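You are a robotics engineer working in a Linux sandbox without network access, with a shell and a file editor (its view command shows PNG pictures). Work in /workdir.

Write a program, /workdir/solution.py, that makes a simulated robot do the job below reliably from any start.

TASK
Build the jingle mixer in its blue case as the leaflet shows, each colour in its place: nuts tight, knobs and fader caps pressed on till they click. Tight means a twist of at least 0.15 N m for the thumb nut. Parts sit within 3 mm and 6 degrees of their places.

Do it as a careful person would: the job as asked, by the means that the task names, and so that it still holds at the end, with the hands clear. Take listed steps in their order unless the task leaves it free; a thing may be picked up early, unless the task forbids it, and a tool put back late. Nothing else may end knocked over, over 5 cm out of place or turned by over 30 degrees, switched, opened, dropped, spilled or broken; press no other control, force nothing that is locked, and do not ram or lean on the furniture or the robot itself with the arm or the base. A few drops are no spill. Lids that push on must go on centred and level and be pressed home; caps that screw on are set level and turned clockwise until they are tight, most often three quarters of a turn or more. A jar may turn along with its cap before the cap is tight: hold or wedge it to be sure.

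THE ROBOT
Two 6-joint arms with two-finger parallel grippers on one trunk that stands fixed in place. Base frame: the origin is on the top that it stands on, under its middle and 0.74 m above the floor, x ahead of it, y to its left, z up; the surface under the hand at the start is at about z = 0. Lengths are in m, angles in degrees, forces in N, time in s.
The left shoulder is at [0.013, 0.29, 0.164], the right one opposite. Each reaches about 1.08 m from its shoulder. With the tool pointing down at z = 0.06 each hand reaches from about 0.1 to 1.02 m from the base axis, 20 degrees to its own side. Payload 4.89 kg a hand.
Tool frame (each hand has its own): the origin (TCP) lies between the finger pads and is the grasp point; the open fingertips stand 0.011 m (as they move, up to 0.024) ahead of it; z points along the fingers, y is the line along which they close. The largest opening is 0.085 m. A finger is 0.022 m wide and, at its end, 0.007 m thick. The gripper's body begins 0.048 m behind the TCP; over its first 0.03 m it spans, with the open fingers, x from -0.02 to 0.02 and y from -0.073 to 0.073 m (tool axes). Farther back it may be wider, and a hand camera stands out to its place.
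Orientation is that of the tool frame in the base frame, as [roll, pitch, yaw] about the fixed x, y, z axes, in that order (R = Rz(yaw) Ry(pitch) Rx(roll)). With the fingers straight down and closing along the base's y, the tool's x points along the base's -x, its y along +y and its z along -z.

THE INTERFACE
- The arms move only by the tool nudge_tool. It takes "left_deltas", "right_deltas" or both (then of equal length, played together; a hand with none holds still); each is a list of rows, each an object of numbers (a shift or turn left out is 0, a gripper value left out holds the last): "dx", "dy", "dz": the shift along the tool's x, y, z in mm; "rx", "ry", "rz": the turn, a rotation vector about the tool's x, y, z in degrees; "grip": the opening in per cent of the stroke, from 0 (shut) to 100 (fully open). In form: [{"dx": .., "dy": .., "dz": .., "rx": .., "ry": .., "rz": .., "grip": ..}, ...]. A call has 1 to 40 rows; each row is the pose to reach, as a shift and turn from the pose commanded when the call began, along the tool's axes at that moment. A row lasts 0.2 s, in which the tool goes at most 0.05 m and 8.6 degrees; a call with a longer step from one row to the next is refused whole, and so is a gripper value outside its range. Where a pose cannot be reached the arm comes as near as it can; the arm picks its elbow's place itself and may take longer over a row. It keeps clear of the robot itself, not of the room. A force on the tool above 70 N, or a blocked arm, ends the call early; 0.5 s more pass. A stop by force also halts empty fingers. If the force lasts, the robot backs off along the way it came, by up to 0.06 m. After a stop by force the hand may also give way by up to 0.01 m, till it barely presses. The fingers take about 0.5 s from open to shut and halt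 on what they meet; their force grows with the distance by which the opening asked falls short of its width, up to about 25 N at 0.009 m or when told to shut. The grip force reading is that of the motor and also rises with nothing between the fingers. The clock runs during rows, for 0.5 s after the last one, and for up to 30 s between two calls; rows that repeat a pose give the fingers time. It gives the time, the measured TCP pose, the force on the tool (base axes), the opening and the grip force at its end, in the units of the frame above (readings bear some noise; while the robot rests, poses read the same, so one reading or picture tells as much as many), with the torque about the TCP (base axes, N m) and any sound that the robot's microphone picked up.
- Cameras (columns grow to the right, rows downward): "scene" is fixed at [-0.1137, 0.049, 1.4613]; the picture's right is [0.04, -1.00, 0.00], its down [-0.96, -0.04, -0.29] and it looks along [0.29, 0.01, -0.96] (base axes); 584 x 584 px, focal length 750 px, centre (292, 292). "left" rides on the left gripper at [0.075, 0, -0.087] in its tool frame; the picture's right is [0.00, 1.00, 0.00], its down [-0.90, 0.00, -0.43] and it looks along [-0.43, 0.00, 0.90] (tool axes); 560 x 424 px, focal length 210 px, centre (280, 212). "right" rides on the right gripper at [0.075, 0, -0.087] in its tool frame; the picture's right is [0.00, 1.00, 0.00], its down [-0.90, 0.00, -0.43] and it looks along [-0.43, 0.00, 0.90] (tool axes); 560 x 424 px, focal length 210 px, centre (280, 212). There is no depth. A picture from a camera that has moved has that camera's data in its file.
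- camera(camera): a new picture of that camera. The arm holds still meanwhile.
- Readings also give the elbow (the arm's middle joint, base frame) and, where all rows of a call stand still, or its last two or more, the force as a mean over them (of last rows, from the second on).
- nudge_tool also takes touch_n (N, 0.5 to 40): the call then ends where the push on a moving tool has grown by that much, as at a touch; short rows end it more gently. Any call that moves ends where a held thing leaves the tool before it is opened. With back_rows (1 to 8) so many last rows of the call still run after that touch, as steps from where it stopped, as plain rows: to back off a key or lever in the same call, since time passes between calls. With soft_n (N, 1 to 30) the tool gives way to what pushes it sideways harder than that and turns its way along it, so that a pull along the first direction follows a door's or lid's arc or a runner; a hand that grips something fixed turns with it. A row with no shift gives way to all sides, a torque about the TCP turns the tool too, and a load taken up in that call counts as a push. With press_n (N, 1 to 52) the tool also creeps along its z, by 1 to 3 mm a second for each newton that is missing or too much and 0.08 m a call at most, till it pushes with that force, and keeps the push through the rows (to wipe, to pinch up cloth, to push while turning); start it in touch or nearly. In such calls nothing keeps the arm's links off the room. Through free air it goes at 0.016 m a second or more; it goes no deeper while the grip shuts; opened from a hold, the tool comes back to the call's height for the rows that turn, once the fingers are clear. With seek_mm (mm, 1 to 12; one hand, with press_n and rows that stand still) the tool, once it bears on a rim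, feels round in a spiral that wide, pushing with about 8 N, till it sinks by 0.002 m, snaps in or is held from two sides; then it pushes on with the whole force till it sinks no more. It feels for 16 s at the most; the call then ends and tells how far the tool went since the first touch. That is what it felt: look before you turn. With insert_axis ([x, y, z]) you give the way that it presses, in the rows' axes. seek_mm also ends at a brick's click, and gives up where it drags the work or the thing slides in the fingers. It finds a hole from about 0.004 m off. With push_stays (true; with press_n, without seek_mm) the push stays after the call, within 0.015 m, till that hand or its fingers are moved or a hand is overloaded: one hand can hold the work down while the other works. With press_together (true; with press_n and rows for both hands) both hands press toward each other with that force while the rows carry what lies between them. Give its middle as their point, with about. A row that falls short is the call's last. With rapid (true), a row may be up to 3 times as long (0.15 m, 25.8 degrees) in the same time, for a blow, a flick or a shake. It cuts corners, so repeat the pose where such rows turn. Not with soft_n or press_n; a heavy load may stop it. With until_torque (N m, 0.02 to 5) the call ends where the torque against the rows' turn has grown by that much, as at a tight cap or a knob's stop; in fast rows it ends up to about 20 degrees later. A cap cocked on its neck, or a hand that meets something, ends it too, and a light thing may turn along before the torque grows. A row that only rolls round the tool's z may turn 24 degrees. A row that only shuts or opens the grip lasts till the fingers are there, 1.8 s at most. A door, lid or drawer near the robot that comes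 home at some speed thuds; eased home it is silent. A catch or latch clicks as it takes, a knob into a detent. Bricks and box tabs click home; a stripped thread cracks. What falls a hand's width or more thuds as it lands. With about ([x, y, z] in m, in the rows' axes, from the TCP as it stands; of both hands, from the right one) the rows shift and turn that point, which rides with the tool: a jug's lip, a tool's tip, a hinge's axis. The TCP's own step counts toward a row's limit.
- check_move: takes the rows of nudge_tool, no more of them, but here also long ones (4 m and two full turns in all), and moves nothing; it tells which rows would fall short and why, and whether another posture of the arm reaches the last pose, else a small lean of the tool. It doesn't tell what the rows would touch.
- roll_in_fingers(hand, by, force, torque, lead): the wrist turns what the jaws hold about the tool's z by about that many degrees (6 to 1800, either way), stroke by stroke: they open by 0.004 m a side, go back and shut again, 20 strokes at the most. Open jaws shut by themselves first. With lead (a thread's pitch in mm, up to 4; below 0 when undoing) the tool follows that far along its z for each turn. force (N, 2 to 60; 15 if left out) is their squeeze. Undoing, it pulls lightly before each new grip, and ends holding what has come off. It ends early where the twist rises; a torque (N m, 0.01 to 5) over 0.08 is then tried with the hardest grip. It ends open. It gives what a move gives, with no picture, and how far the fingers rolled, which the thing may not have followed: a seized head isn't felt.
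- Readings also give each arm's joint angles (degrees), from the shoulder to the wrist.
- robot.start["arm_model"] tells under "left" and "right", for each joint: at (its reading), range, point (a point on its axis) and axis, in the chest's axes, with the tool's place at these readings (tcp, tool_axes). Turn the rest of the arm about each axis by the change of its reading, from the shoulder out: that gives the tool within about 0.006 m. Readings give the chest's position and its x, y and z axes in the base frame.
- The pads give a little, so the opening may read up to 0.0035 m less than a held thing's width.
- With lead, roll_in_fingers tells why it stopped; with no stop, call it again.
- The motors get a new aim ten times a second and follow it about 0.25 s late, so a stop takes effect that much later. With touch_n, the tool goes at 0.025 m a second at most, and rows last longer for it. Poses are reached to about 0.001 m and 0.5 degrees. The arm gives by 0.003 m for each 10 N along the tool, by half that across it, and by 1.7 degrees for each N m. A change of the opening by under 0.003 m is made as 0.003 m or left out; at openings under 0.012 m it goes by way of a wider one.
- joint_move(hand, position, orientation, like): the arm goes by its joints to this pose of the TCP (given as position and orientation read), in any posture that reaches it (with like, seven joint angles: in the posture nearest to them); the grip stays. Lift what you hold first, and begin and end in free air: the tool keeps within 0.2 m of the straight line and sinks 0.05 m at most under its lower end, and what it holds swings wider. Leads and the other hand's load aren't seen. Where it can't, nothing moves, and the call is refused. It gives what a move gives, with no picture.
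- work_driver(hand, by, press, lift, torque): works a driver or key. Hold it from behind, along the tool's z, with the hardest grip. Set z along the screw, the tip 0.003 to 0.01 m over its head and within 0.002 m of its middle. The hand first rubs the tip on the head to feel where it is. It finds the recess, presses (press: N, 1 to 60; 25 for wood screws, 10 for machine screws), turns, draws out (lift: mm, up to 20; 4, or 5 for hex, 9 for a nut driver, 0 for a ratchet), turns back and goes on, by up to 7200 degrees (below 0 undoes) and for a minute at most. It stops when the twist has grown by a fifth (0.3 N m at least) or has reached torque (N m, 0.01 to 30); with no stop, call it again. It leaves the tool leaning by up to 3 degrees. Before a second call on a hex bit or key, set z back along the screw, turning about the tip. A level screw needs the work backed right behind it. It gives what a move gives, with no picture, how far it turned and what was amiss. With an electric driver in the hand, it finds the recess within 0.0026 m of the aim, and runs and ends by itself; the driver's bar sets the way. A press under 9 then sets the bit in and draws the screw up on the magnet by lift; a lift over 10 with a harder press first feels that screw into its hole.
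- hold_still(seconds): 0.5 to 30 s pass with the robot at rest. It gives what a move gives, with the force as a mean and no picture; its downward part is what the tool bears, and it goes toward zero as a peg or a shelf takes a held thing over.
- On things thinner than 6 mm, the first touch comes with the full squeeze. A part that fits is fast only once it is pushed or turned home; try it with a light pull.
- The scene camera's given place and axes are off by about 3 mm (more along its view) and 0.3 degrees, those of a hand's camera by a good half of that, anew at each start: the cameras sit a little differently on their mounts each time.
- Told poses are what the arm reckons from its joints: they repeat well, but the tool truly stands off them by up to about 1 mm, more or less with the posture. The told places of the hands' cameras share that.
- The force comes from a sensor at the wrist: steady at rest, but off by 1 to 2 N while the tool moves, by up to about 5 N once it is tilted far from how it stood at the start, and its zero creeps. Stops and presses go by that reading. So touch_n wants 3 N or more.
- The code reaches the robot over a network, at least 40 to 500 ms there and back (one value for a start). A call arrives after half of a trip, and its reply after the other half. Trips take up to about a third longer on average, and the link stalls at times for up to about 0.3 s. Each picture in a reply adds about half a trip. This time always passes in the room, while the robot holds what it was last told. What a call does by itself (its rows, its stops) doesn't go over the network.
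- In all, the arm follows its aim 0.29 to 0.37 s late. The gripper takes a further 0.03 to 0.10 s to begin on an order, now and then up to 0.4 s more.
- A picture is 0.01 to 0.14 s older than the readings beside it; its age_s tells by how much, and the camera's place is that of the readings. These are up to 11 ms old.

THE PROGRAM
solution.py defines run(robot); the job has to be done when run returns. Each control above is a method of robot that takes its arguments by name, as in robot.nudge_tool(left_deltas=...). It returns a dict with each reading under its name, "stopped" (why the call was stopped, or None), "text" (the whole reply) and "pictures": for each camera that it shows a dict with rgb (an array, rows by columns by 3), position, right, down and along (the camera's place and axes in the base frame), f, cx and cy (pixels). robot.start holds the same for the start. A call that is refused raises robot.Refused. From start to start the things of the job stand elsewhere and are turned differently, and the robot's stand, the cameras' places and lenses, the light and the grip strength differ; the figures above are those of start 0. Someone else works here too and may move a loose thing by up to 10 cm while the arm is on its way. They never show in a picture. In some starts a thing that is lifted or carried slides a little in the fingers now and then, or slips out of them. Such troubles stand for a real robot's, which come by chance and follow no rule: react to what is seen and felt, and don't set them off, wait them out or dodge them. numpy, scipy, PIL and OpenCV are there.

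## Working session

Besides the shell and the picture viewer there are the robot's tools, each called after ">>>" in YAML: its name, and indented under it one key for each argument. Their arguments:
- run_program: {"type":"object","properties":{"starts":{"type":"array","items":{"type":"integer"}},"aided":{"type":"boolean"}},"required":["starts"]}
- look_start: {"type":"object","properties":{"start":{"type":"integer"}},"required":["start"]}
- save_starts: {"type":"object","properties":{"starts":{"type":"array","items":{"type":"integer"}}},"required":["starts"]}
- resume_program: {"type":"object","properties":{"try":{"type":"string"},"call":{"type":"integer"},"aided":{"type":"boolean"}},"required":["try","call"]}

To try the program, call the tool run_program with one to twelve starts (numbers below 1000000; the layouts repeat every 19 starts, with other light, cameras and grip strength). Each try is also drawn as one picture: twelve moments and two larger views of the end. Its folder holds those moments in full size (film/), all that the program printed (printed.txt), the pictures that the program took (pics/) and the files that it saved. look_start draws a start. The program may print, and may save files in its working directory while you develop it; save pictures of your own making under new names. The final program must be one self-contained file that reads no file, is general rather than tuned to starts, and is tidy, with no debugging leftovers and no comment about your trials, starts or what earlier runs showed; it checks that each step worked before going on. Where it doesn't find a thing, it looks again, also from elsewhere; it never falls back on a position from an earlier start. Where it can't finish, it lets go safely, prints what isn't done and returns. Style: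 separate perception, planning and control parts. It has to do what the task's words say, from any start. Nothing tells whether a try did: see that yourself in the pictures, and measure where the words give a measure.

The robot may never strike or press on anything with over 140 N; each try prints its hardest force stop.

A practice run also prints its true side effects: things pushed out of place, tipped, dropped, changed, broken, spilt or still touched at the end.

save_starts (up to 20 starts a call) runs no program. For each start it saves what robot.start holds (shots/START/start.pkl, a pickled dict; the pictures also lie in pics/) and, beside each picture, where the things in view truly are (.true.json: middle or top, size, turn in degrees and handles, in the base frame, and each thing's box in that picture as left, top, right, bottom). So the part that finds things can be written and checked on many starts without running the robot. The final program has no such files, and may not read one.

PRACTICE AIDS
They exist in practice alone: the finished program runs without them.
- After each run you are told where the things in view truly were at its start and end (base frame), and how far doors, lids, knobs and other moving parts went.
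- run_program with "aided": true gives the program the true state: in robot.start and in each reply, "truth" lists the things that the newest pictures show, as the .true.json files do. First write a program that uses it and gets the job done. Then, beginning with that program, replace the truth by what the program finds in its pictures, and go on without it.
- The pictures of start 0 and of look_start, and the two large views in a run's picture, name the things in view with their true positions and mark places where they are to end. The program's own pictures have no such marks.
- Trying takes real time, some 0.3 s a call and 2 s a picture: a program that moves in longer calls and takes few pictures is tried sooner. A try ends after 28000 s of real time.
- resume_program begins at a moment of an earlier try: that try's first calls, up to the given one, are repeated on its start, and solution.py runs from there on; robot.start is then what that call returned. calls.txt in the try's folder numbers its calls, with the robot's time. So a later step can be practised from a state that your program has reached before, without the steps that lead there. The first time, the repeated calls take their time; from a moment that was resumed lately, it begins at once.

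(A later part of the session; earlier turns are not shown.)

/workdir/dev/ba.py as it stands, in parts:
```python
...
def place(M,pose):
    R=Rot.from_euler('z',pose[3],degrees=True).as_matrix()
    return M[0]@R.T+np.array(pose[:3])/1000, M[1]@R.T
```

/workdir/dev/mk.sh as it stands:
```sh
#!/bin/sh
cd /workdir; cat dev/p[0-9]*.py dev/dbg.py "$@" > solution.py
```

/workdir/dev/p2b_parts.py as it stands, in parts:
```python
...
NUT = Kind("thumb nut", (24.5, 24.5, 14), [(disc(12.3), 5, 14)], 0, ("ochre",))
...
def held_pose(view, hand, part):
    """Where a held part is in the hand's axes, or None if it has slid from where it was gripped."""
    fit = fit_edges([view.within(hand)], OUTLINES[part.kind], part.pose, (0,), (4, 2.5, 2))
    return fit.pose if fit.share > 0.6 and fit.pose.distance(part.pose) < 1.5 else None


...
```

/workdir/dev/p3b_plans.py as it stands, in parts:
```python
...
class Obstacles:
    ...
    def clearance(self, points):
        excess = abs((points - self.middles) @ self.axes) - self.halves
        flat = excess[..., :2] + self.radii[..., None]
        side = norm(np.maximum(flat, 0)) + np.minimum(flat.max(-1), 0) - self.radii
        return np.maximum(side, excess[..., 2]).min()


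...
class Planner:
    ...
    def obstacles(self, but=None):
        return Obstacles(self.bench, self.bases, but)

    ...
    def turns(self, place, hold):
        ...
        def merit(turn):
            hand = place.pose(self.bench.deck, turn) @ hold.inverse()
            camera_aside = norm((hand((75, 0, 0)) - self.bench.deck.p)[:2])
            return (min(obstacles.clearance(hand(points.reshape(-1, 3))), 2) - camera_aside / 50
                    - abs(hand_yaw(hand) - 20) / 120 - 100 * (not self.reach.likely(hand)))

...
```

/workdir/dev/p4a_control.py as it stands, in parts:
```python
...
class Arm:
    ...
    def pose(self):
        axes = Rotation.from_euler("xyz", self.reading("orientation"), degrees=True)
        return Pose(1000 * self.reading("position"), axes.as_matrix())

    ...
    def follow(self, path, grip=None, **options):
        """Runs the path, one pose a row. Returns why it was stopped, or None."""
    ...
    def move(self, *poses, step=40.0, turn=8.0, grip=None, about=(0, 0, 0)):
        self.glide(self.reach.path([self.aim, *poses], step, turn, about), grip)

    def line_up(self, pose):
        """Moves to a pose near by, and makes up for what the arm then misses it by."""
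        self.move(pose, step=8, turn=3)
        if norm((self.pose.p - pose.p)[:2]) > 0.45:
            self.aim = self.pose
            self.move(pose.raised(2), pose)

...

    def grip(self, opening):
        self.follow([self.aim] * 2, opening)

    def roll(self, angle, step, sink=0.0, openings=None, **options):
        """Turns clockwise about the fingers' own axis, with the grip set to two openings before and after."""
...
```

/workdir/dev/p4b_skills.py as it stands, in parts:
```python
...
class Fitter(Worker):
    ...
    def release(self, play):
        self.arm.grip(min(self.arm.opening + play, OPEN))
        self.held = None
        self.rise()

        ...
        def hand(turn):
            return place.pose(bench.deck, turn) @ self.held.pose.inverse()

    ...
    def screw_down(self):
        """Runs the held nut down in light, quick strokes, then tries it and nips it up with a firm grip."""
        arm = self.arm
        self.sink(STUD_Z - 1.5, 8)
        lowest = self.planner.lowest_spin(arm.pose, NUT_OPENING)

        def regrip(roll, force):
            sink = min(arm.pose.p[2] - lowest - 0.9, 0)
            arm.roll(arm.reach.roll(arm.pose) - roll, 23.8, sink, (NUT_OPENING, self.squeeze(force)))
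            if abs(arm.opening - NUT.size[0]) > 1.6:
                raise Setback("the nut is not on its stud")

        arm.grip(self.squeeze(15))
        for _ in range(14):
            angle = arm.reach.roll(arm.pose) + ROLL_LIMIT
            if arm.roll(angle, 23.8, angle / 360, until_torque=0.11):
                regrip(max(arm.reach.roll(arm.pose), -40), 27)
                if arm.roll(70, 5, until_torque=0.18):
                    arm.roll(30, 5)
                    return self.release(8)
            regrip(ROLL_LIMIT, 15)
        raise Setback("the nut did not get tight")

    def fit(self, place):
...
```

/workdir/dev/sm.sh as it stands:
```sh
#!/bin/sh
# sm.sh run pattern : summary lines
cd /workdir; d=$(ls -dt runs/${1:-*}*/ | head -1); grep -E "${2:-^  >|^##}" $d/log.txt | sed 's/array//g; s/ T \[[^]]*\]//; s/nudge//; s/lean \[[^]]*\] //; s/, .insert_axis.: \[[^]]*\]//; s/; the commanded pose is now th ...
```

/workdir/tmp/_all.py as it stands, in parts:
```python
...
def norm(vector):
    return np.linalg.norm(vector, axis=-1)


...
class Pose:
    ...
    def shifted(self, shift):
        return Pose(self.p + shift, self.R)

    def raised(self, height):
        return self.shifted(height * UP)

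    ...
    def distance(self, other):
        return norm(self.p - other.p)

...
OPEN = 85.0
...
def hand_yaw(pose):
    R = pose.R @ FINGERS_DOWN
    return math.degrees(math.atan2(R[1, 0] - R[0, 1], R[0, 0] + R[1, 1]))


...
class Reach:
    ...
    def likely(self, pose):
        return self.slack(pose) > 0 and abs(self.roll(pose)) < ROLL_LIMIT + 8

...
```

View /workdir/tmp/a.png

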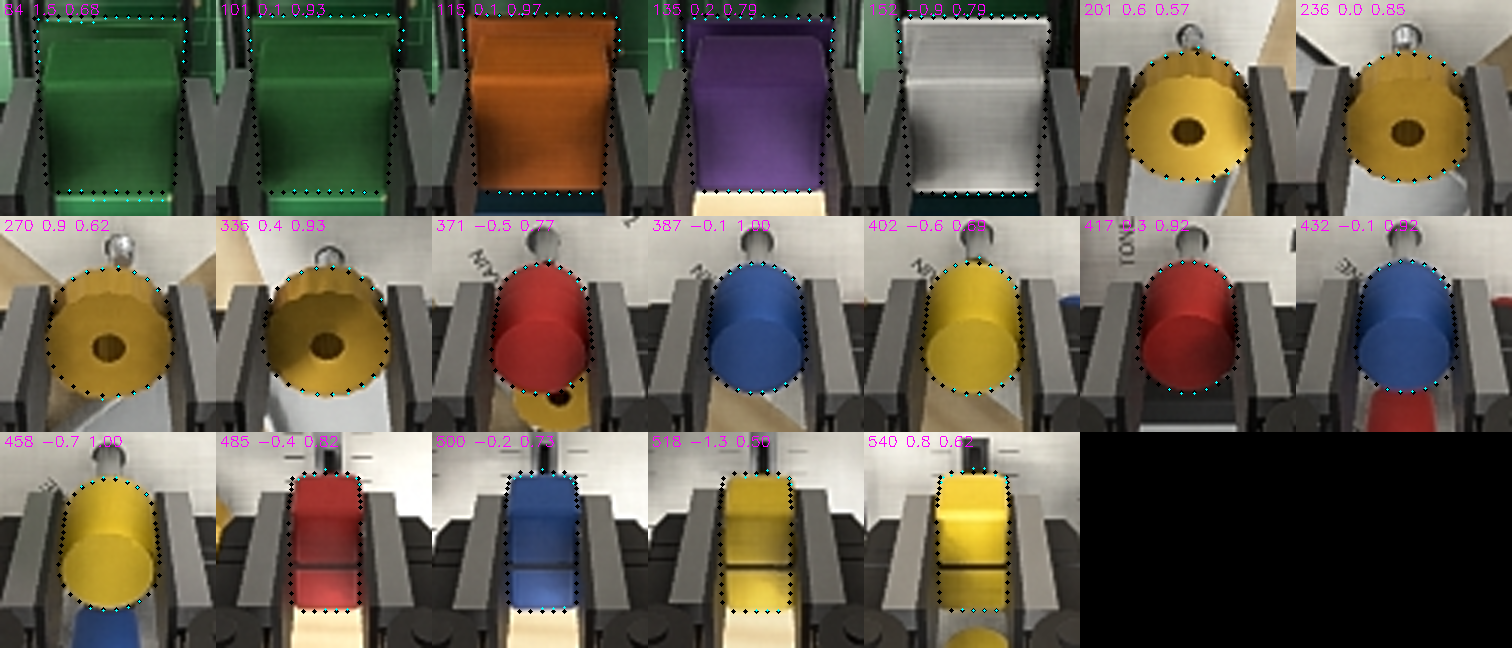

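```bash
cd /workdir; cp -r dev dev_bak_027; python - <<'E'
import re
def sub(f,a,b):
    s=open(f).read(); assert s.count(a)==1,(f,a,s.count(a)); open(f,'w').write(s.replace(a,b))
sub('dev/p4a_control.py','''    def grip(self, opening):
        self.follow([self.aim] * 2, opening)''','''    def grip(self, opening):
        self.follow([self.aim] * 2, min(opening, OPEN))''')
sub('dev/p4b_skills.py','self.arm.grip(min(self.arm.opening + play, OPEN))','self.arm.grip(self.arm.opening + play)')
sub('dev/p4a_control.py','''        if norm((self.pose.p - pose.p)[:2]) > 0.45:
            self.aim = self.pose
            self.move(pose.raised(2), pose)''','''        miss = (self.pose.p - pose.p) * (1, 1, 0)
        if norm(miss) > 0.6:
            self.aim = self.pose
            self.move(pose.raised(2), pose.shifted(miss / 2))
            self.aim = pose''')
sub('dev/p2b_parts.py','''    return fit.pose if fit.share > 0.6 and fit.pose.distance(part.pose) < 1.5 else None''',
'''    return fit.pose if fit.share > 0.4 and fit.pose.distance(part.pose) < 2.5 else None''')
sub('dev/p3b_plans.py','''            return (min(obstacles.clearance(hand(points.reshape(-1, 3))), 2) - camera_aside / 50
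                    - abs(hand_yaw(hand) - 20) / 120 - 100 * (not self.reach.likely(hand)))''',
'''            cramped = place.kind is NUT and self.reach.roll(hand) < -20
            return (min(obstacles.clearance(hand(points.reshape(-1, 3))), 2) - camera_aside / 50
                    - abs(hand_yaw(hand) - 20) / 120 - 10 * cramped - 100 * (not self.reach.likely(hand)))''')
sub('dev/p4b_skills.py','regrip(max(arm.reach.roll(arm.pose), -40), 27)','regrip(max(arm.reach.roll(arm.pose), -40), 30)')
E
grep -n "def line_up" -A12 dev/p4a_control.py; dev/sm.sh 027 '.' 200 | sed -n 225,290p
```

```text
91:    def line_up(self, pose):
92-        """Moves to a pose near by, and makes up for what the arm then misses it by."""
93-        self.move(pose, step=8, turn=3)
94-        miss = (self.pose.p - pose.p) * (1, 1, 0)
95-        if norm(miss) > 0.6:
96-            self.aim = self.pose
97-            self.move(pose.raised(2), pose.shifted(miss / 2))
98-            self.aim = pose
99-
100-    def feel(self, pose, step, grip=None):
101-        """Moves towards the pose till something is touched. Tells whether it was."""
102-        return bool(self.follow(self.reach.path([self.aim, pose], step, 4), grip, touch_n=4.5))
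103-
173 t272/448 l [589.4 343.2 101.5] yaw -137.1 F [0.0, 0.0, -4.1] w 10.4 25.1 
174 camera left
 > measure_hold ('[522.4 440.8 65.8] yaw 133.03 tilt 5.43', [('front panel', [0.522, 0.442], 133.0, 6, [0.047, 0.103])])
175 t278/460 l [338.1 519.8 105.3] yaw 0.3 F [0.3, -0.3, -3.8] w 10.8 25.1 
176 camera right
177 t282/468 l [288.4 229.2 104.9] yaw -0.1 F [0.0, 0.2, -3.4] w 10.8 25.4 
178 camera left
 > measure_hold ('[268.2 109.8 76.4] yaw -90.15 tilt 1.42', [('circuit board', [0.27, 0.111], -90.0, 0, [0.02, 0.051]), ('front panel', [0.269, 0.11], -90.0, 1, [0.07, 0.102])])
179 t284/473 l [289.8 230.3 85.8] yaw -0.1 F [0.1, -0.4, -3.6] w 10.8 24.7 
180 camera left
 > measure_hold ('[269.6 110.4 60.4] yaw -90.15 tilt 0.22', [('circuit board', [0.27, 0.111], -90.0, 0, [0.02, 0.051]), ('front panel', [0.27, 0.11], -90.0, 0, [0.057, 0.083])])
181 t286/476 l [289.5 230. 81.1] yaw -0.1 F [0.3, -0.6, -3.5] w 10.8 24.9 
182 t289/482 l {'touch_n': 4.5} [289.6 230.2 62.5] yaw -0.1 F [0.0, -0.5, -3.4] w 10.8 24.7 ['stop 11 (left hand): TOUCH']
183 camera left
 > measure_hold ('[269.2 109.9 37.3] yaw -90.15 tilt 0.07', [('circuit board', [0.27, 0.111], -90.0, 0, [0.02, 0.051]), ('front panel', [0.27, 0.11], -90.0, 0, [0.034, 0.059])])
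184 t290/487 l [289.7 230.2 62.7] yaw -0.1 F [0.7, -0.2, 0.3] w 23.2 0.1 
185 t292/490 l [293.1 236.8 129.7] yaw -0.1 F [0.2, -0.3, -0.6] w 23.2 0.1 
186 t294/492 l [309.1 108.2 149.2] yaw 0.0 F [-0.2, 0.0, -0.3] w 84.8 0.0 
187 camera left
188 t296/497 l [379.6 400.3 251.1] yaw 0.0 F [0.2, -0.4, -0.3] w 84.8 0.0 
189 t300/502 l [191.9 840.3 350. ] yaw 60.2 F [0.1, -0.2, -0.2] w 84.8 0.1 
190 check every row is in reach
191 t304/507 r [309.9 108.7 148.9] yaw -0.1 F [0.1, -0.2, -0.2] w 84.8 0.1 
192 camera right
 > note_deck (True, '[270.6 110.6 0. ] yaw -90.27')
193 check every row is in reach
194 t307/512 r [312.3 -80. 74.5] yaw -0.1 F [0.1, 0.9, -0.3] w 44.8 0.0 
195 camera right
 > note_parts (6, 12)
 > approach ('ochre', 'thumb nut', '[311.7 -79.9 4. ] yaw 0.00', 0.97, True, [('thumb nut', [0.311, -0.08], -90.0, 0, [0.004, 0.018])])
196 t309/516 r [311.5 -80. 45.4] yaw -0.1 F [0.3, 0.8, -0.3] w 38.8 0.2 
197 t310/517 r {'touch_n': 4.5} [311.7 -79.9 31.2] yaw -0.1 F [0.1, 0.8, 0.0] w 38.8 0.0 
198 t312/521 r [311.7 -79.9 31.4] yaw -0.1 F [0.2, 0.9, 0.2] w 24.8 25.0 
199 check every row is in reach
200 t317/532 r [203.1 228. 89.4] yaw 104.8 F [0.1, 1.1, -0.2] w 24.8 24.7 
201 camera right
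 > held_pose ('thumb nut', ([ 0.12, -0. , 27.4 ]), (([0.57, 0. , 0. ]), 0.64, 9))
 > note_deck (True, '[269.9 110.4 0. ] yaw -90.27')
202 t318/535 r [203.4 227.9 76.2] yaw 104.8 F [-0.1, 0.5, -0.6] w 24.8 24.6 
203 t319/538 r [203.4 229.1 76.4] yaw 104.8 F [0.3, 0.3, -0.4] w 24.8 24.6 
204 t321/542 r {'touch_n': 4.5} [203.4 229.2 73.3] yaw 104.8 F [0.4, 0.5, 0.7] w 24.8 24.5 ['stop 5 (right hand): TOUCH']
 > offer (45.9, ([0.23, 0.67, 8.61]))
205 t329/568 r {'press_n': 8, 'seek_mm': 3} [201.8 227.9 69.4] yaw 104.8 F [0.3, 0.5, 0.5] w 24.8 25.2 ['the right tool went since the first touch: [-0.0018, -0.0012, -0.0036]', 'stop 3 (right hand): 
206 t330/571 r [201.8 227.9 69.4] yaw 104.8 F [0.1, 0.8, 0.0] w 24.8 13.5 
207 t333/581 r {'until_torque': 0.11} [201.9 226.3 68.8] yaw -88.9 F [0.4, -2.8, 0.2] w 24.8 13.5 
208 t338/589 r [202. 227.4 69.4] yaw -139.0 F [0.4, -3.7, 0.5] w 24.8 12.9 
209 t341/599 r {'until_torque': 0.11} [201.9 227. 68.6] yaw -88.7 F [0.3, -3.4, 0.5] w 24.4 11.6 
210 t346/605 r [202.5 227.6 67.4] yaw -138.8 F [2.1, -1.1, -0.4] w 24.8 13.4 
211 t350/618 r {'until_torque': 0.11} [201.7 226.7 66.4] yaw -89.0 F [0.5, -2.3, -0.4] w 24.0 11.6 
212 t354/627 r [202.2 227.7 67.3] yaw -138.5 F [2.9, -0.2, -0.4] w 24.8 12.4 
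213 t358/641 r {'until_torque': 0.11} [201.6 226.3 65.9] yaw -89.2 F [0.9, -6.4, 1.5] w 24.0 11.0 
214 t364/650 r [201.9 227.5 66.5] yaw -138.7 F [0.0, -0.1, 1.9] w 24.8 13.3 
215 t367/664 r {'until_torque': 0.11} [202. 226.4 65.4] yaw -88.7 F [0.5, -6.3, 1.4] w 24.0 12.1 
216 t372/676 r [202.4 227.5 65.7] yaw -138.7 F [2.1, -1.4, 0.5] w 24.8 13.0 
217 t376/694 r {'until_torque': 0.11} [201.8 226.3 64.6] yaw -89.1 F [0.4, -2.7, 0.5] w 24.0 12.6 
218 t381/704 r [202. 227.4 65.5] yaw -138.9 F [2.0, -2.1, -0.6] w 24.8 13.8 
219 t384/721 r {'until_torque': 0.11} [201.7 226.4 64.3] yaw -88.6 F [1.5, -3.3, 0.2] w 24.0 12.0 
220 t389/730 r [202. 227.3 66.6] yaw -138.9 F [1.7, -1.7, 1.5] w 24.8 13.5 
221 t391/742 r {'until_torque': 0.11} [201.9 227.4 65.7] yaw 46.8 F [-0.8, -1.9, -0.2] w 24.4 12.7 ['stop 10 (right hand): the torque grew by the amount asked']
222 t393/746 r [202. 227.5 66. ] yaw 47.4 F [-0.5, 0.2, -0.1] w 24.4 21.5 
223 t394/750 r {'until_torque': 0.18} [202.2 227.5 66. ] yaw 39.5 F [0.3, 0.8, -0.3] w 24.0 22.2 ['stop 3 (right hand): the torque grew by the amount asked']
224 t396/755 r [202.4 227.3 65.8] yaw 9.9 F [0.0, 0.2, -0.2] w 24.4 22.1 
225 t398/758 r [202.4 227.2 65.8] yaw 9.9 F [-0.4, 0.5, -0.2] w 32.4 0.0 
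226 t399/759 r [202.4 228.6 115.2] yaw 9.9 F [0.6, 0.7, -0.5] w 32.8 0.1 
227 camera right
 > note_deck (True, '[269.3 110.4 0. ] yaw -89.95')
```

```bash
cd /workdir; dev/mk.sh; python -c "import ast;ast.parse(open('solution.py').read())"
```

```text
(no output)
```

>>> run_program:
  starts: [23,26,31,33]
  aided: true

```text
start 23: the program ran to its end; ended at 1081 s after 362 calls; force stops 0; side effects: none; picture: runs/028_start23/film.png
truly, at the start (base frame, m): circuit board middle [0.265, 0.375, 0.032], turned -90.0 degrees; front panel middle [0.497, 0.391, 0.029], turned 62.0 degrees; green jingle pad middle [0.385, -0.272, 0.015], turned -90.0 degrees; orange jingle pad middle [0.378, -0.13, 0.015], turned 76.0 degrees; purple jingle pad middle [0.385, -0.336, 0.015], turned -90.0 degrees; white jingle pad middle [0.385, -0.208, 0.015], turned -90.0 degrees; thumb nut middle [0.312, -0.132, 0.011], turned -95.0 degrees; thumb nut middle [0.325, -0.208, 0.011], turned -90.0 degrees; thumb nut middle [0.465, -0.259, 0.007], turned -137.0 degrees; thumb nut middle [0.325, -0.336, 0.011], turned -90.0 degrees; red knob middle [0.268, -0.14, 0.014], turned -90.0 degrees; red knob middle [0.335, -0.283, 0.014], turned -62.0 degrees; blue knob middle [0.28, -0.273, 0.014], turned -144.0 degrees; yellow knob middle [0.268, -0.19, 0.014], turned -90.0 degrees; yellow knob middle [0.268, -0.34, 0.014], turned -90.0 degrees; red fader cap middle [0.211, -0.261, 0.012], turned -15.0 degrees
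truly, at the end (base frame, m): circuit board middle [0.34, 0.4, 0.043], turned -90.0 degrees; front panel middle [0.497, 0.391, 0.029], turned 62.0 degrees; green jingle pad middle [0.385, -0.272, 0.015], turned -90.0 degrees; orange jingle pad middle [0.378, -0.13, 0.015], turned 76.0 degrees; purple jingle pad middle [0.385, -0.336, 0.015], turned -90.0 degrees; white jingle pad middle [0.385, -0.208, 0.015], turned -90.0 degrees; thumb nut middle [0.312, -0.132, 0.011], turned -95.0 degrees; thumb nut middle [0.325, -0.208, 0.011], turned -90.0 degrees; thumb nut middle [0.465, -0.259, 0.007], turned -137.0 degrees; thumb nut middle [0.325, -0.336, 0.011], turned -90.0 degrees; red knob middle [0.268, -0.14, 0.014], turned -90.0 degrees; red knob middle [0.335, -0.283, 0.014], turned -62.0 degrees; blue knob middle [0.28, -0.273, 0.014], turned -144.0 degrees; yellow knob middle [0.268, -0.19, 0.014], turned -90.0 degrees; yellow knob middle [0.268, -0.34, 0.014], turned -90.0 degrees; red fader cap middle [0.211, -0.261, 0.012], turned -15.0 degrees
Setback: the circuit board did not go down on the studs.
Setback: the circuit board did not go down on the studs.
Setback: the circuit board did not go down on the studs.
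Setback: the circuit board did not go down on the studs.
Setback: the circuit board did not go down on the studs.
Setback: the circuit board did not go down on the studs.
Stopped, because the circuit board did not go down on the studs. Not done: the circuit board; the jingle pads; the front panel; the thumb nuts; the knobs; the fader caps.

start 26: the program ran to its end; ended at 1033 s after 571 calls; force stops 0; side effects: none; picture: runs/028_start26/film.png
truly, at the start (base frame, m): circuit board middle [0.227, 0.473, 0.032], turned -94.0 degrees; front panel middle [0.473, 0.428, 0.028], turned -8.0 degrees; green jingle pad middle [0.411, -0.204, 0.011], turned 97.0 degrees; orange jingle pad middle [0.335, -0.094, 0.015], turned -90.0 degrees; purple jingle pad middle [0.335, -0.286, 0.015], turned -90.0 degrees; white jingle pad middle [0.335, -0.158, 0.015], turned -90.0 degrees; thumb nut middle [0.354, -0.232, 0.011], turned 162.0 degrees; thumb nut middle [0.35, -0.039, 0.007], turned 40.0 degrees; thumb nut middle [0.275, -0.222, 0.011], turned -90.0 degrees; thumb nut middle [0.275, -0.286, 0.011], turned -90.0 degrees; red knob middle [0.268, -0.096, 0.014], turned -67.0 degrees; red knob middle [0.278, -0.159, 0.014], turned 75.0 degrees; blue knob middle [0.217, -0.228, 0.014], turned -179.0 degrees; blue knob middle [0.138, -0.105, 0.014], turned -161.0 degrees; yellow knob middle [0.312, -0.216, 0.014], turned 168.0 degrees; yellow knob middle [0.218, -0.29, 0.014], turned -90.0 degrees
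truly, at the end (base frame, m): circuit board middle [0.22, 0.11, 0.036], turned -90.0 degrees; front panel middle [0.221, 0.108, 0.047], turned -90.0 degrees; green jingle pad middle [0.216, 0.07, 0.034], turned 0.0 degrees; orange jingle pad middle [0.216, 0.027, 0.034], turned 180.0 degrees; purple jingle pad middle [0.174, 0.07, 0.034], turned -89.0 degrees; white jingle pad middle [0.174, 0.028, 0.034], turned 180.0 degrees; thumb nut middle [0.287, 0.226, 0.044], turned 150.0 degrees; thumb nut middle [0.35, -0.039, 0.007], turned 40.0 degrees; thumb nut middle [0.153, 0.226, 0.044], turned -84.0 degrees; thumb nut middle [0.287, -0.008, 0.044], turned 138.0 degrees; red knob middle [0.268, -0.096, 0.014], turned -67.0 degrees; red knob middle [0.278, -0.159, 0.014], turned 75.0 degrees; blue knob middle [0.217, -0.228, 0.014], turned -179.0 degrees; blue knob middle [0.138, -0.105, 0.014], turned -161.0 degrees; yellow knob middle [0.312, -0.216, 0.014], turned 168.0 degrees; yellow knob middle [0.218, -0.29, 0.014], turned -90.0 degrees
Setback: the circuit board has slid in the fingers.
Setback: the front panel does not lie flat in its place.
Setback: the hand could not get at a ochre thumb nut.
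Setback: the hand could not get at a ochre thumb nut.
Setback: the hand could not get at a ochre thumb nut.
Setback: the hand could not get at a ochre thumb nut.
Setback: the hand could not get at a ochre thumb nut.
Setback: the hand could not get at a ochre thumb nut.
Stopped, because the hand could not get at a ochre thumb nut. Not done: the thumb nuts; the knobs; the fader caps.

start 31: the program ran to its end; ended at 657 s after 361 calls; force stops 0; side effects: none; picture: runs/028_start31/film.png
truly, at the start (base frame, m): circuit board middle [0.275, 0.38, 0.032], turned -88.0 degrees; front panel middle [0.47, 0.385, 0.029], turned -88.0 degrees; green jingle pad middle [0.37, -0.274, 0.015], turned -99.0 degrees; orange jingle pad middle [0.385, -0.144, 0.015], turned -90.0 degrees; purple jingle pad middle [0.385, -0.336, 0.015], turned -90.0 degrees; white jingle pad middle [0.462, -0.267, 0.011], turned 122.0 degrees; thumb nut middle [0.319, -0.156, 0.011], turned 90.0 degrees; thumb nut middle [0.316, -0.199, 0.011], turned -138.0 degrees; thumb nut middle [0.325, -0.272, 0.011], turned -90.0 degrees; thumb nut middle [0.325, -0.336, 0.011], turned -90.0 degrees; red knob middle [0.461, -0.317, 0.01], turned 153.0 degrees; red knob middle [0.372, -0.216, 0.014], turned 150.0 degrees; blue knob middle [0.268, -0.24, 0.014], turned -90.0 degrees; blue knob middle [0.229, -0.122, 0.014], turned -34.0 degrees; yellow knob middle [0.268, -0.19, 0.014], turned -90.0 degrees; yellow knob middle [0.268, -0.34, 0.014], turned -90.0 degrees
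truly, at the end (base frame, m): circuit board middle [0.339, 0.403, 0.033], turned -89.0 degrees; front panel middle [0.47, 0.385, 0.029], turned -88.0 degrees; green jingle pad middle [0.37, -0.274, 0.015], turned -99.0 degrees; orange jingle pad middle [0.385, -0.144, 0.015], turned -90.0 degrees; purple jingle pad middle [0.385, -0.336, 0.015], turned -90.0 degrees; white jingle pad middle [0.462, -0.267, 0.011], turned 122.0 degrees; thumb nut middle [0.319, -0.156, 0.011], turned 90.0 degrees; thumb nut middle [0.316, -0.199, 0.011], turned -138.0 degrees; thumb nut middle [0.325, -0.272, 0.011], turned -90.0 degrees; thumb nut middle [0.325, -0.336, 0.011], turned -90.0 degrees; red knob middle [0.461, -0.317, 0.01], turned 153.0 degrees; red knob middle [0.372, -0.216, 0.014], turned 150.0 degrees; blue knob middle [0.268, -0.24, 0.014], turned -90.0 degrees; blue knob middle [0.229, -0.122, 0.014], turned -34.0 degrees; yellow knob middle [0.268, -0.19, 0.014], turned -90.0 degrees; yellow knob middle [0.268, -0.34, 0.014], turned -90.0 degrees
Setback: the circuit board did not go down on the studs.
Setback: the circuit board did not go down on the studs.
Setback: the circuit board did not go down on the studs.
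Setback: the circuit board did not go down on the studs.
Setback: the circuit board did not go down on the studs.
Setback: the circuit board did not go down on the studs.
Stopped, because the circuit board did not go down on the studs. Not done: the circuit board; the jingle pads; the front panel; the thumb nuts; the knobs; the fader caps.

start 33: the program ran to its end; ended at 966 s after 359 calls; force stops 0; side effects: none; picture: runs/028_start33/film.png
truly, at the start (base frame, m): circuit board middle [0.265, 0.325, 0.032], turned -90.0 degrees; front panel middle [0.523, 0.324, 0.029], turned -47.0 degrees; green jingle pad middle [0.461, -0.312, 0.011], turned -104.0 degrees; orange jingle pad middle [0.385, -0.194, 0.015], turned -90.0 degrees; purple jingle pad middle [0.385, -0.386, 0.015], turned -90.0 degrees; white jingle pad middle [0.394, -0.256, 0.015], turned 109.0 degrees; thumb nut middle [0.325, -0.194, 0.011], turned -90.0 degrees; thumb nut middle [0.338, -0.271, 0.011], turned 175.0 degrees; thumb nut middle [0.325, -0.322, 0.011], turned -90.0 degrees; thumb nut middle [0.325, -0.386, 0.011], turned -90.0 degrees; red knob middle [0.268, -0.19, 0.014], turned -90.0 degrees; red knob middle [0.363, -0.344, 0.014], turned 157.0 degrees; blue knob middle [0.268, -0.29, 0.014], turned -90.0 degrees; blue knob middle [0.191, -0.169, 0.014], turned 73.0 degrees; yellow knob middle [0.297, -0.252, 0.014], turned -156.0 degrees; yellow knob middle [0.268, -0.39, 0.014], turned -90.0 degrees
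truly, at the end (base frame, m): circuit board middle [0.339, 0.348, 0.034], turned -89.0 degrees; front panel middle [0.523, 0.324, 0.029], turned -47.0 degrees; green jingle pad middle [0.461, -0.312, 0.011], turned -104.0 degrees; orange jingle pad middle [0.385, -0.194, 0.015], turned -90.0 degrees; purple jingle pad middle [0.385, -0.386, 0.015], turned -90.0 degrees; white jingle pad middle [0.394, -0.256, 0.015], turned 109.0 degrees; thumb nut middle [0.325, -0.194, 0.011], turned -90.0 degrees; thumb nut middle [0.338, -0.271, 0.011], turned 175.0 degrees; thumb nut middle [0.325, -0.322, 0.011], turned -90.0 degrees; thumb nut middle [0.325, -0.386, 0.011], turned -90.0 degrees; red knob middle [0.268, -0.19, 0.014], turned -90.0 degrees; red knob middle [0.363, -0.344, 0.014], turned 157.0 degrees; blue knob middle [0.268, -0.29, 0.014], turned -90.0 degrees; blue knob middle [0.191, -0.169, 0.014], turned 73.0 degrees; yellow knob middle [0.297, -0.252, 0.014], turned -156.0 degrees; yellow knob middle [0.268, -0.39, 0.014], turned -90.0 degrees
Setback: the circuit board did not go down on the studs.
Setback: the circuit board did not go down on the studs.
Setback: the circuit board did not go down on the studs.
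Setback: the circuit board did not go down on the studs.
Setback: the circuit board did not go down on the studs.
Setback: the circuit board did not go down on the studs.
Stopped, because the circuit board did not go down on the studs. Not done: the circuit board; the jingle pads; the front panel; the thumb nuts; the knobs; the fader caps.
```

```bash
cd /workdir; ls -dt runs/* | head -4
```

```text
runs/028_start23
runs/028_start33
runs/028_start26
runs/028_start31
```

```bash
cd /workdir; dev/sm.sh 028_start23 '.' 250 | sed -n 48,112p
```

```text
41 t76/58 l [239.5 22.9 120. ] yaw 0.3 F [0.8, -1.5, 0.3] w 85.2 0.1 
42 camera left
43 t81/63 l [269.6 62.8 130. ] yaw -99.7 F [0.2, -0.5, 0.3] w 85.2 0.0 
44 camera left
 > calibrate_mount [-2.07 -0.33 3.04 -0.12 0.01 0.01]
45 t85/67 l [310.2 60.5 170.2] yaw 0.1 F [-1.3, -0.8, 0.1] w 85.2 0.0 
46 camera left
 > search ('case', '[270.6 60.6 0. ] yaw -89.82')
47 t89/70 l [338.8 420.2 241. ] yaw 0.0 F [-0.5, -1.6, 0.2] w 85.2 0.1 
48 camera left
 > search ('circuit board', '[265.7 375.6 18.2] yaw -89.91 tilt 0.66')
49 check every row is in reach
50 t92/72 l [296.2 379.5 128.9] yaw 0.1 F [-1.4, -0.5, 0.7] w 24.0 0.0 
51 camera left
52 t95/74 l [286. 380.8 88.8] yaw 0.2 F [-0.9, 0.1, 0.2] w 24.0 0.0 
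53 t97/76 l {'touch_n': 4.5} [279.4 379.3 61.2] yaw 0.1 F [-0.7, 0.2, -0.2] w 24.0 0.1 
54 t98/77 l [279.5 379.3 61.3] yaw 0.1 F [-0.4, 0.1, 0.7] w 6.0 33.2 
55 t101/81 l [279.4 379.3 122.9] yaw 0.1 F [-0.2, 0.1, -1.7] w 6.0 32.5 
56 camera left
 > measure_hold ('[266.8 376.1 75.9] yaw -89.87 tilt 2.61', [('circuit board', [0.265, 0.375], -90.0, 3, [0.07, 0.109])])
57 t104/85 l [335.5 353.1 126.4] yaw 0.1 F [-1.2, -0.3, -1.4] w 6.0 32.4 
58 camera right
59 t108/92 l [282.1 74.3 127.9] yaw -0.0 F [-0.4, -0.9, -1.0] w 6.0 32.3 
60 camera left
 > measure_hold ('[267.3 70.7 81.8] yaw -89.98 tilt 0.41', [('circuit board', [0.267, 0.07], -90.0, 0, [0.079, 0.112])])
61 t110/95 l [281.6 74.6 106.6] yaw 0.1 F [-1.2, 0.9, -0.3] w 6.0 32.8 
62 camera left
 > measure_hold ('[267.2 71.7 60.5] yaw -89.96 tilt 0.14', [('circuit board', [0.266, 0.071], -90.0, 0, [0.058, 0.09])])
63 t112/98 l [280.7 74.4 102.4] yaw 0.1 F [-0.5, 0.1, -0.2] w 6.0 33.0 
64 t115/101 l {'touch_n': 4.5} [281.2 74.6 94.1] yaw 0.1 F [-1.1, -1.0, 0.6] w 6.0 32.5 ['stop 7 (left hand): TOUCH']
65 camera left
 > measure_hold ('[266.4 71.5 48.3] yaw -89.94 tilt 0.13', [('circuit board', [0.266, 0.071], -90.0, 0, [0.046, 0.077])])
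66 t133/126 l {'press_n': 8, 'seek_mm': 3} [283.9 73.6 93.5] yaw -1.1 F [0.0, 1.2, 3.6] w 6.0 32.3 ['the left tool went since the first touch: [0.003, -0.0013, -0.0007]']
67 t134/128 l {'touch_n': 4.5} [284.2 73.5 93.5] yaw -0.8 F [-0.4, -0.5, -0.1] w 6.0 32.4 ['stop 2 (left hand): TOUCH']
68 camera left
 > measure_hold ('[269.4 70.6 48.2] yaw -91.22 tilt 0.13', [('circuit board', [0.269, 0.07], -91.0, 0, [0.046, 0.077])])
69 t152/147 l {'press_n': 8, 'seek_mm': 4} [285.5 73.7 92.8] yaw -0.2 F [-1.4, 0.0, 5.0] w 6.0 32.7 ['the left tool went since the first touch: [0.0013, 0.0002, -0.0006]']
70 t154/149 l {'touch_n': 4.5} [285.5 73.7 92.8] yaw -0.0 F [-0.5, -0.4, 1.2] w 6.0 32.6 ['stop 3 (left hand): TOUCH']
71 camera left
 > measure_hold ('[270.6 71.1 48.3] yaw -93.13 tilt 0.14', [('circuit board', [0.27, 0.07], -93.0, 0, [0.046, 0.077])])
72 t167/163 l {'press_n': 8, 'seek_mm': 5} [281.7 73.2 87. ] yaw 0.4 F [-0.8, 0.2, 1.1] w 6.0 32.5 ['the left tool went since the first touch: [-0.0039, -0.0005, -0.006]', 'stop 3 (left hand): it sank and bears again, or is held from two sides']
73 t168/166 l {'touch_n': 4.5} [281.7 73.1 87. ] yaw 0.4 F [-0.7, -0.4, 1.0] w 6.0 31.7 ['stop 3 (left hand): TOUCH']
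74 camera left
 > measure_hold ('[266.4 72.9 42.7] yaw -95.81 tilt 3.39', [('circuit board', [0.266, 0.071], -96.0, 4, [0.031, 0.081])])
75 t172/168 l [281.2 73. 124.4] yaw 0.4 F [-1.0, 0.6, -2.4] w 6.0 33.0 
76 t173/170 l [281.1 75.4 124.2] yaw 5.5 F [-1.8, 0.1, -1.3] w 6.0 32.9 
77 camera left
 > measure_hold ('[266.8 70.8 79.8] yaw -90.47 tilt 0.46', [('circuit board', [0.266, 0.07], -91.0, 0, [0.077, 0.11])])
78 t176/172 l [280.5 76.1 104.7] yaw 6.0 F [-1.5, 0.2, -0.9] w 6.0 32.7 
79 camera left
 > measure_hold ('[266.1 72.1 60.4] yaw -90.02 tilt 0.16', [('circuit board', [0.266, 0.071], -90.0, 0, [0.058, 0.089])])
80 t177/174 l [281.1 75.1 100.8] yaw 6.0 F [-0.8, -0.2, -1.2] w 6.0 32.6 
81 t180/176 l {'touch_n': 4.5} [280.8 75.2 92.5] yaw 6.0 F [-1.6, 0.4, 1.9] w 6.0 32.7 ['stop 7 (left hand): TOUCH']
82 camera left
 > measure_hold ('[266.3 70.8 48.5] yaw -90.07 tilt 0.14', [('circuit board', [0.266, 0.07], -90.0, 0, [0.046, 0.077])])
83 t192/188 l {'press_n': 8, 'seek_mm': 3} [276.8 76.3 86.9] yaw 5.8 F [-0.4, -0.2, 1.8] w 6.0 33.1 ['the left tool went since the first touch: [-0.0042, 0.0013, -0.0056]', 'stop 3 (left hand): it sank and bears again, or is held from two sides']
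84 t193/190 l {'touch_n': 4.5} [276.8 76.3 86.9] yaw 5.8 F [-0.2, -1.0, 1.6] w 6.0 32.6 ['stop 3 (left hand): TOUCH']
85 camera left
 > measure_hold ('[261.9 74.8 43.1] yaw -94.81 tilt 2.87', [('circuit board', [0.261, 0.073], -95.0, 3, [0.033, 0.079])])
86 t211/210 l {'press_n': 8, 'seek_mm': 4} [277.2 77.8 86.6] yaw 5.7 F [-3.4, -2.4, 7.4] w 5.7 32.7 ['the left tool went since the first touch: [0.0003, 0.0014, -0.0003]']
87 t213/213 l {'touch_n': 4.5} [277.4 77.7 86.6] yaw 5.8 F [-0.3, -0.7, 1.3] w 5.7 32.5 ['stop 3 (left hand): TOUCH']
88 camera left
 > measure_hold ('[262.9 77.3 42.8] yaw -105.27 tilt 2.84', [('circuit board', [0.262, 0.076], -105.0, 3, [0.033, 0.079])])
89 t231/232 l {'press_n': 8, 'seek_mm': 5} [272.4 80.4 86. ] yaw 5.8 F [-2.5, -3.1, 7.4] w 5.7 32.7 ['the left tool went since the first touch: [-0.0047, 0.0027, -0.0003]']
90 t232/233 l {'touch_n': 4.5} [272.4 80.4 86. ] yaw 5.8 F [-0.4, -0.9, 0.7] w 5.7 33.1 ['stop 2 (left hand): TOUCH']
```

```bash
cd /workdir; for s in 31 33 26; do echo == $s; dev/sm.sh 028_start$s 'search|measure_hold|##|calib' 200 | head -16; done
```

```text
== 31
 > search ('case', '[267. 63.8 -0.3] yaw -89.92')
 > calibrate_mount [-2.49 1.55 2.05 -0.13 -0.04 0.01]
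 > search ('leaflet', '[464. -14.3 4.4] yaw -87.33 tilt 60.00')
 > search ('case', '[271.1 61.2 -1.6] yaw -90.09')
 > calibrate_mount [-0.6 0.71 -1.25 0.11 0.03 -0.34]
 > search ('case', '[270.5 60.4 -0.2] yaw -89.76')
 > search ('circuit board', '[276.1 379.3 18. ] yaw -88.23 tilt 0.50')
 > measure_hold ('[276.1 378.8 79.9] yaw -88.18 tilt 0.05', [('circuit board', [0.275, 0.379], -88.0, 0, [0.077, 0.109])])
 > measure_hold ('[266.5 72.2 79.6] yaw -90.18 tilt 0.17', [('circuit board', [0.266, 0.072], -90.0, 0, [0.077, 0.109])])
 > measure_hold ('[266.9 72.2 60.3] yaw -90.18 tilt 0.15', [('circuit board', [0.266, 0.072], -90.0, 0, [0.058, 0.089])])
 > measure_hold ('[266.5 71.9 48.3] yaw -89.69 tilt 0.03', [('circuit board', [0.266, 0.072], -90.0, 0, [0.046, 0.077])])
 > measure_hold ('[266.6 76.6 43.3] yaw -89.78 tilt 3.11', [('circuit board', [0.266, 0.076], -90.0, 3, [0.033, 0.079])])
 > measure_hold ('[268.2 77.8 37.2] yaw -88.17 tilt 6.38', [('circuit board', [0.268, 0.076], -88.0, 7, [0.02, 0.081])])
 > measure_hold ('[271. 77.1 37.2] yaw -89.75 tilt 6.46', [('circuit board', [0.271, 0.075], -90.0, 7, [0.02, 0.08])])
 > measure_hold ('[266.8 71.1 80.1] yaw -90.35 tilt 2.39', [('circuit board', [0.266, 0.072], -91.0, 2, [0.072, 0.115])])
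 > measure_hold ('[266.2 72. 60.7] yaw -89.87 tilt 0.48', [('circuit board', [0.266, 0.072], -90.0, 1, [0.057, 0.091])])
== 33
 > search ('case', '[271.3 10.8 -3.5] yaw -89.79')
 > calibrate_mount [ 0.13 0.25 -3.33 0.02 -0.23 0.3 ]
 > search ('leaflet', '[451.1 -60.5 4.5] yaw -89.43 tilt 60.00')
 > search ('case', '[272.3 11. -1.3] yaw -90.00')
 > calibrate_mount [-1.06 0.64 -1.44 0.28 0.02 -0.12]
 > search ('case', '[270.5 10. -0.1] yaw -89.87')
 > search ('circuit board', '[265.9 324.7 17.9] yaw -89.86 tilt 0.42')
 > measure_hold ('[264.9 324.9 79.9] yaw -89.87 tilt 0.03', [('circuit board', [0.264, 0.325], -90.0, 0, [0.078, 0.109])])
 > measure_hold ('[265.6 19.1 80.2] yaw -90.41 tilt 0.28', [('circuit board', [0.265, 0.019], -91.0, 0, [0.078, 0.11])])
 > measure_hold ('[267.1 19.4 60.5] yaw -90.41 tilt 0.36', [('circuit board', [0.266, 0.02], -91.0, 0, [0.058, 0.09])])
 > measure_hold ('[266.9 18.7 48.1] yaw -89.93 tilt 0.07', [('circuit board', [0.266, 0.019], -90.0, 0, [0.046, 0.077])])
 > measure_hold ('[268.8 17.3 48.2] yaw -91.10 tilt 0.09', [('circuit board', [0.268, 0.017], -91.0, 0, [0.046, 0.077])])
 > measure_hold ('[267.6 18.1 48.1] yaw -93.37 tilt 0.03', [('circuit board', [0.267, 0.018], -94.0, 0, [0.046, 0.077])])
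 > measure_hold ('[266. 23.2 42.8] yaw -94.85 tilt 3.15', [('circuit board', [0.265, 0.023], -95.0, 3, [0.033, 0.079])])
 > measure_hold ('[267.1 18.7 79.6] yaw -90.52 tilt 0.16', [('circuit board', [0.266, 0.019], -91.0, 0, [0.077, 0.109])])
 > measure_hold ('[266.5 18.9 60.2] yaw -90.53 tilt 0.18', [('circuit board', [0.266, 0.019], -91.0, 0, [0.058, 0.09])])
== 26
 > search ('case', '[219.6 109.5 2.5] yaw -89.84')
 > calibrate_mount [ 1.09 -0.48 2.98 0.24 -0.04 0.18]
 > search ('leaflet', '[398.2 41.8 5.2] yaw -88.81 tilt 60.00')
 > search ('case', '[221.8 110.3 -2.1] yaw -90.01')
 > calibrate_mount [ 0.19 -0.16 -2.55 0.07 0.05 -0.03]
 > search ('case', '[220.1 110.8 0.4] yaw -89.93')
 > search ('circuit board', '[226.7 473.5 18.2] yaw -93.80 tilt 0.22')
## Setback: the circuit board has slid in the fingers.
 > search ('case', '[220. 110.7 0.2] yaw -89.92')
 > search ('circuit board', '[347.1 473.3 41. ] yaw -95.91 tilt 16.21')
 > measure_hold ('[346.5 473.6 79.2] yaw -95.99 tilt 16.00', [('circuit board', [0.343, 0.474], -96.0, 16, [0.053, 0.131])])
 > measure_hold ('[220. 110.7 80.7] yaw -89.94 tilt 0.05', [('circuit board', [0.22, 0.11], -90.0, 0, [0.078, 0.109])])
 > measure_hold ('[219.9 110.6 60.5] yaw -89.96 tilt 0.07', [('circuit board', [0.22, 0.11], -90.0, 0, [0.058, 0.089])])
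 > measure_hold ('[219.5 110.8 22.7] yaw -89.94 tilt 0.10', [('circuit board', [0.22, 0.11], -90.0, 0, [0.02, 0.051])])
 > search ('case', '[220.2 110.6 0.4] yaw -89.90')
 > search ('front panel', '[472.3 428.2 18.8] yaw -8.37 tilt 2.01')
```

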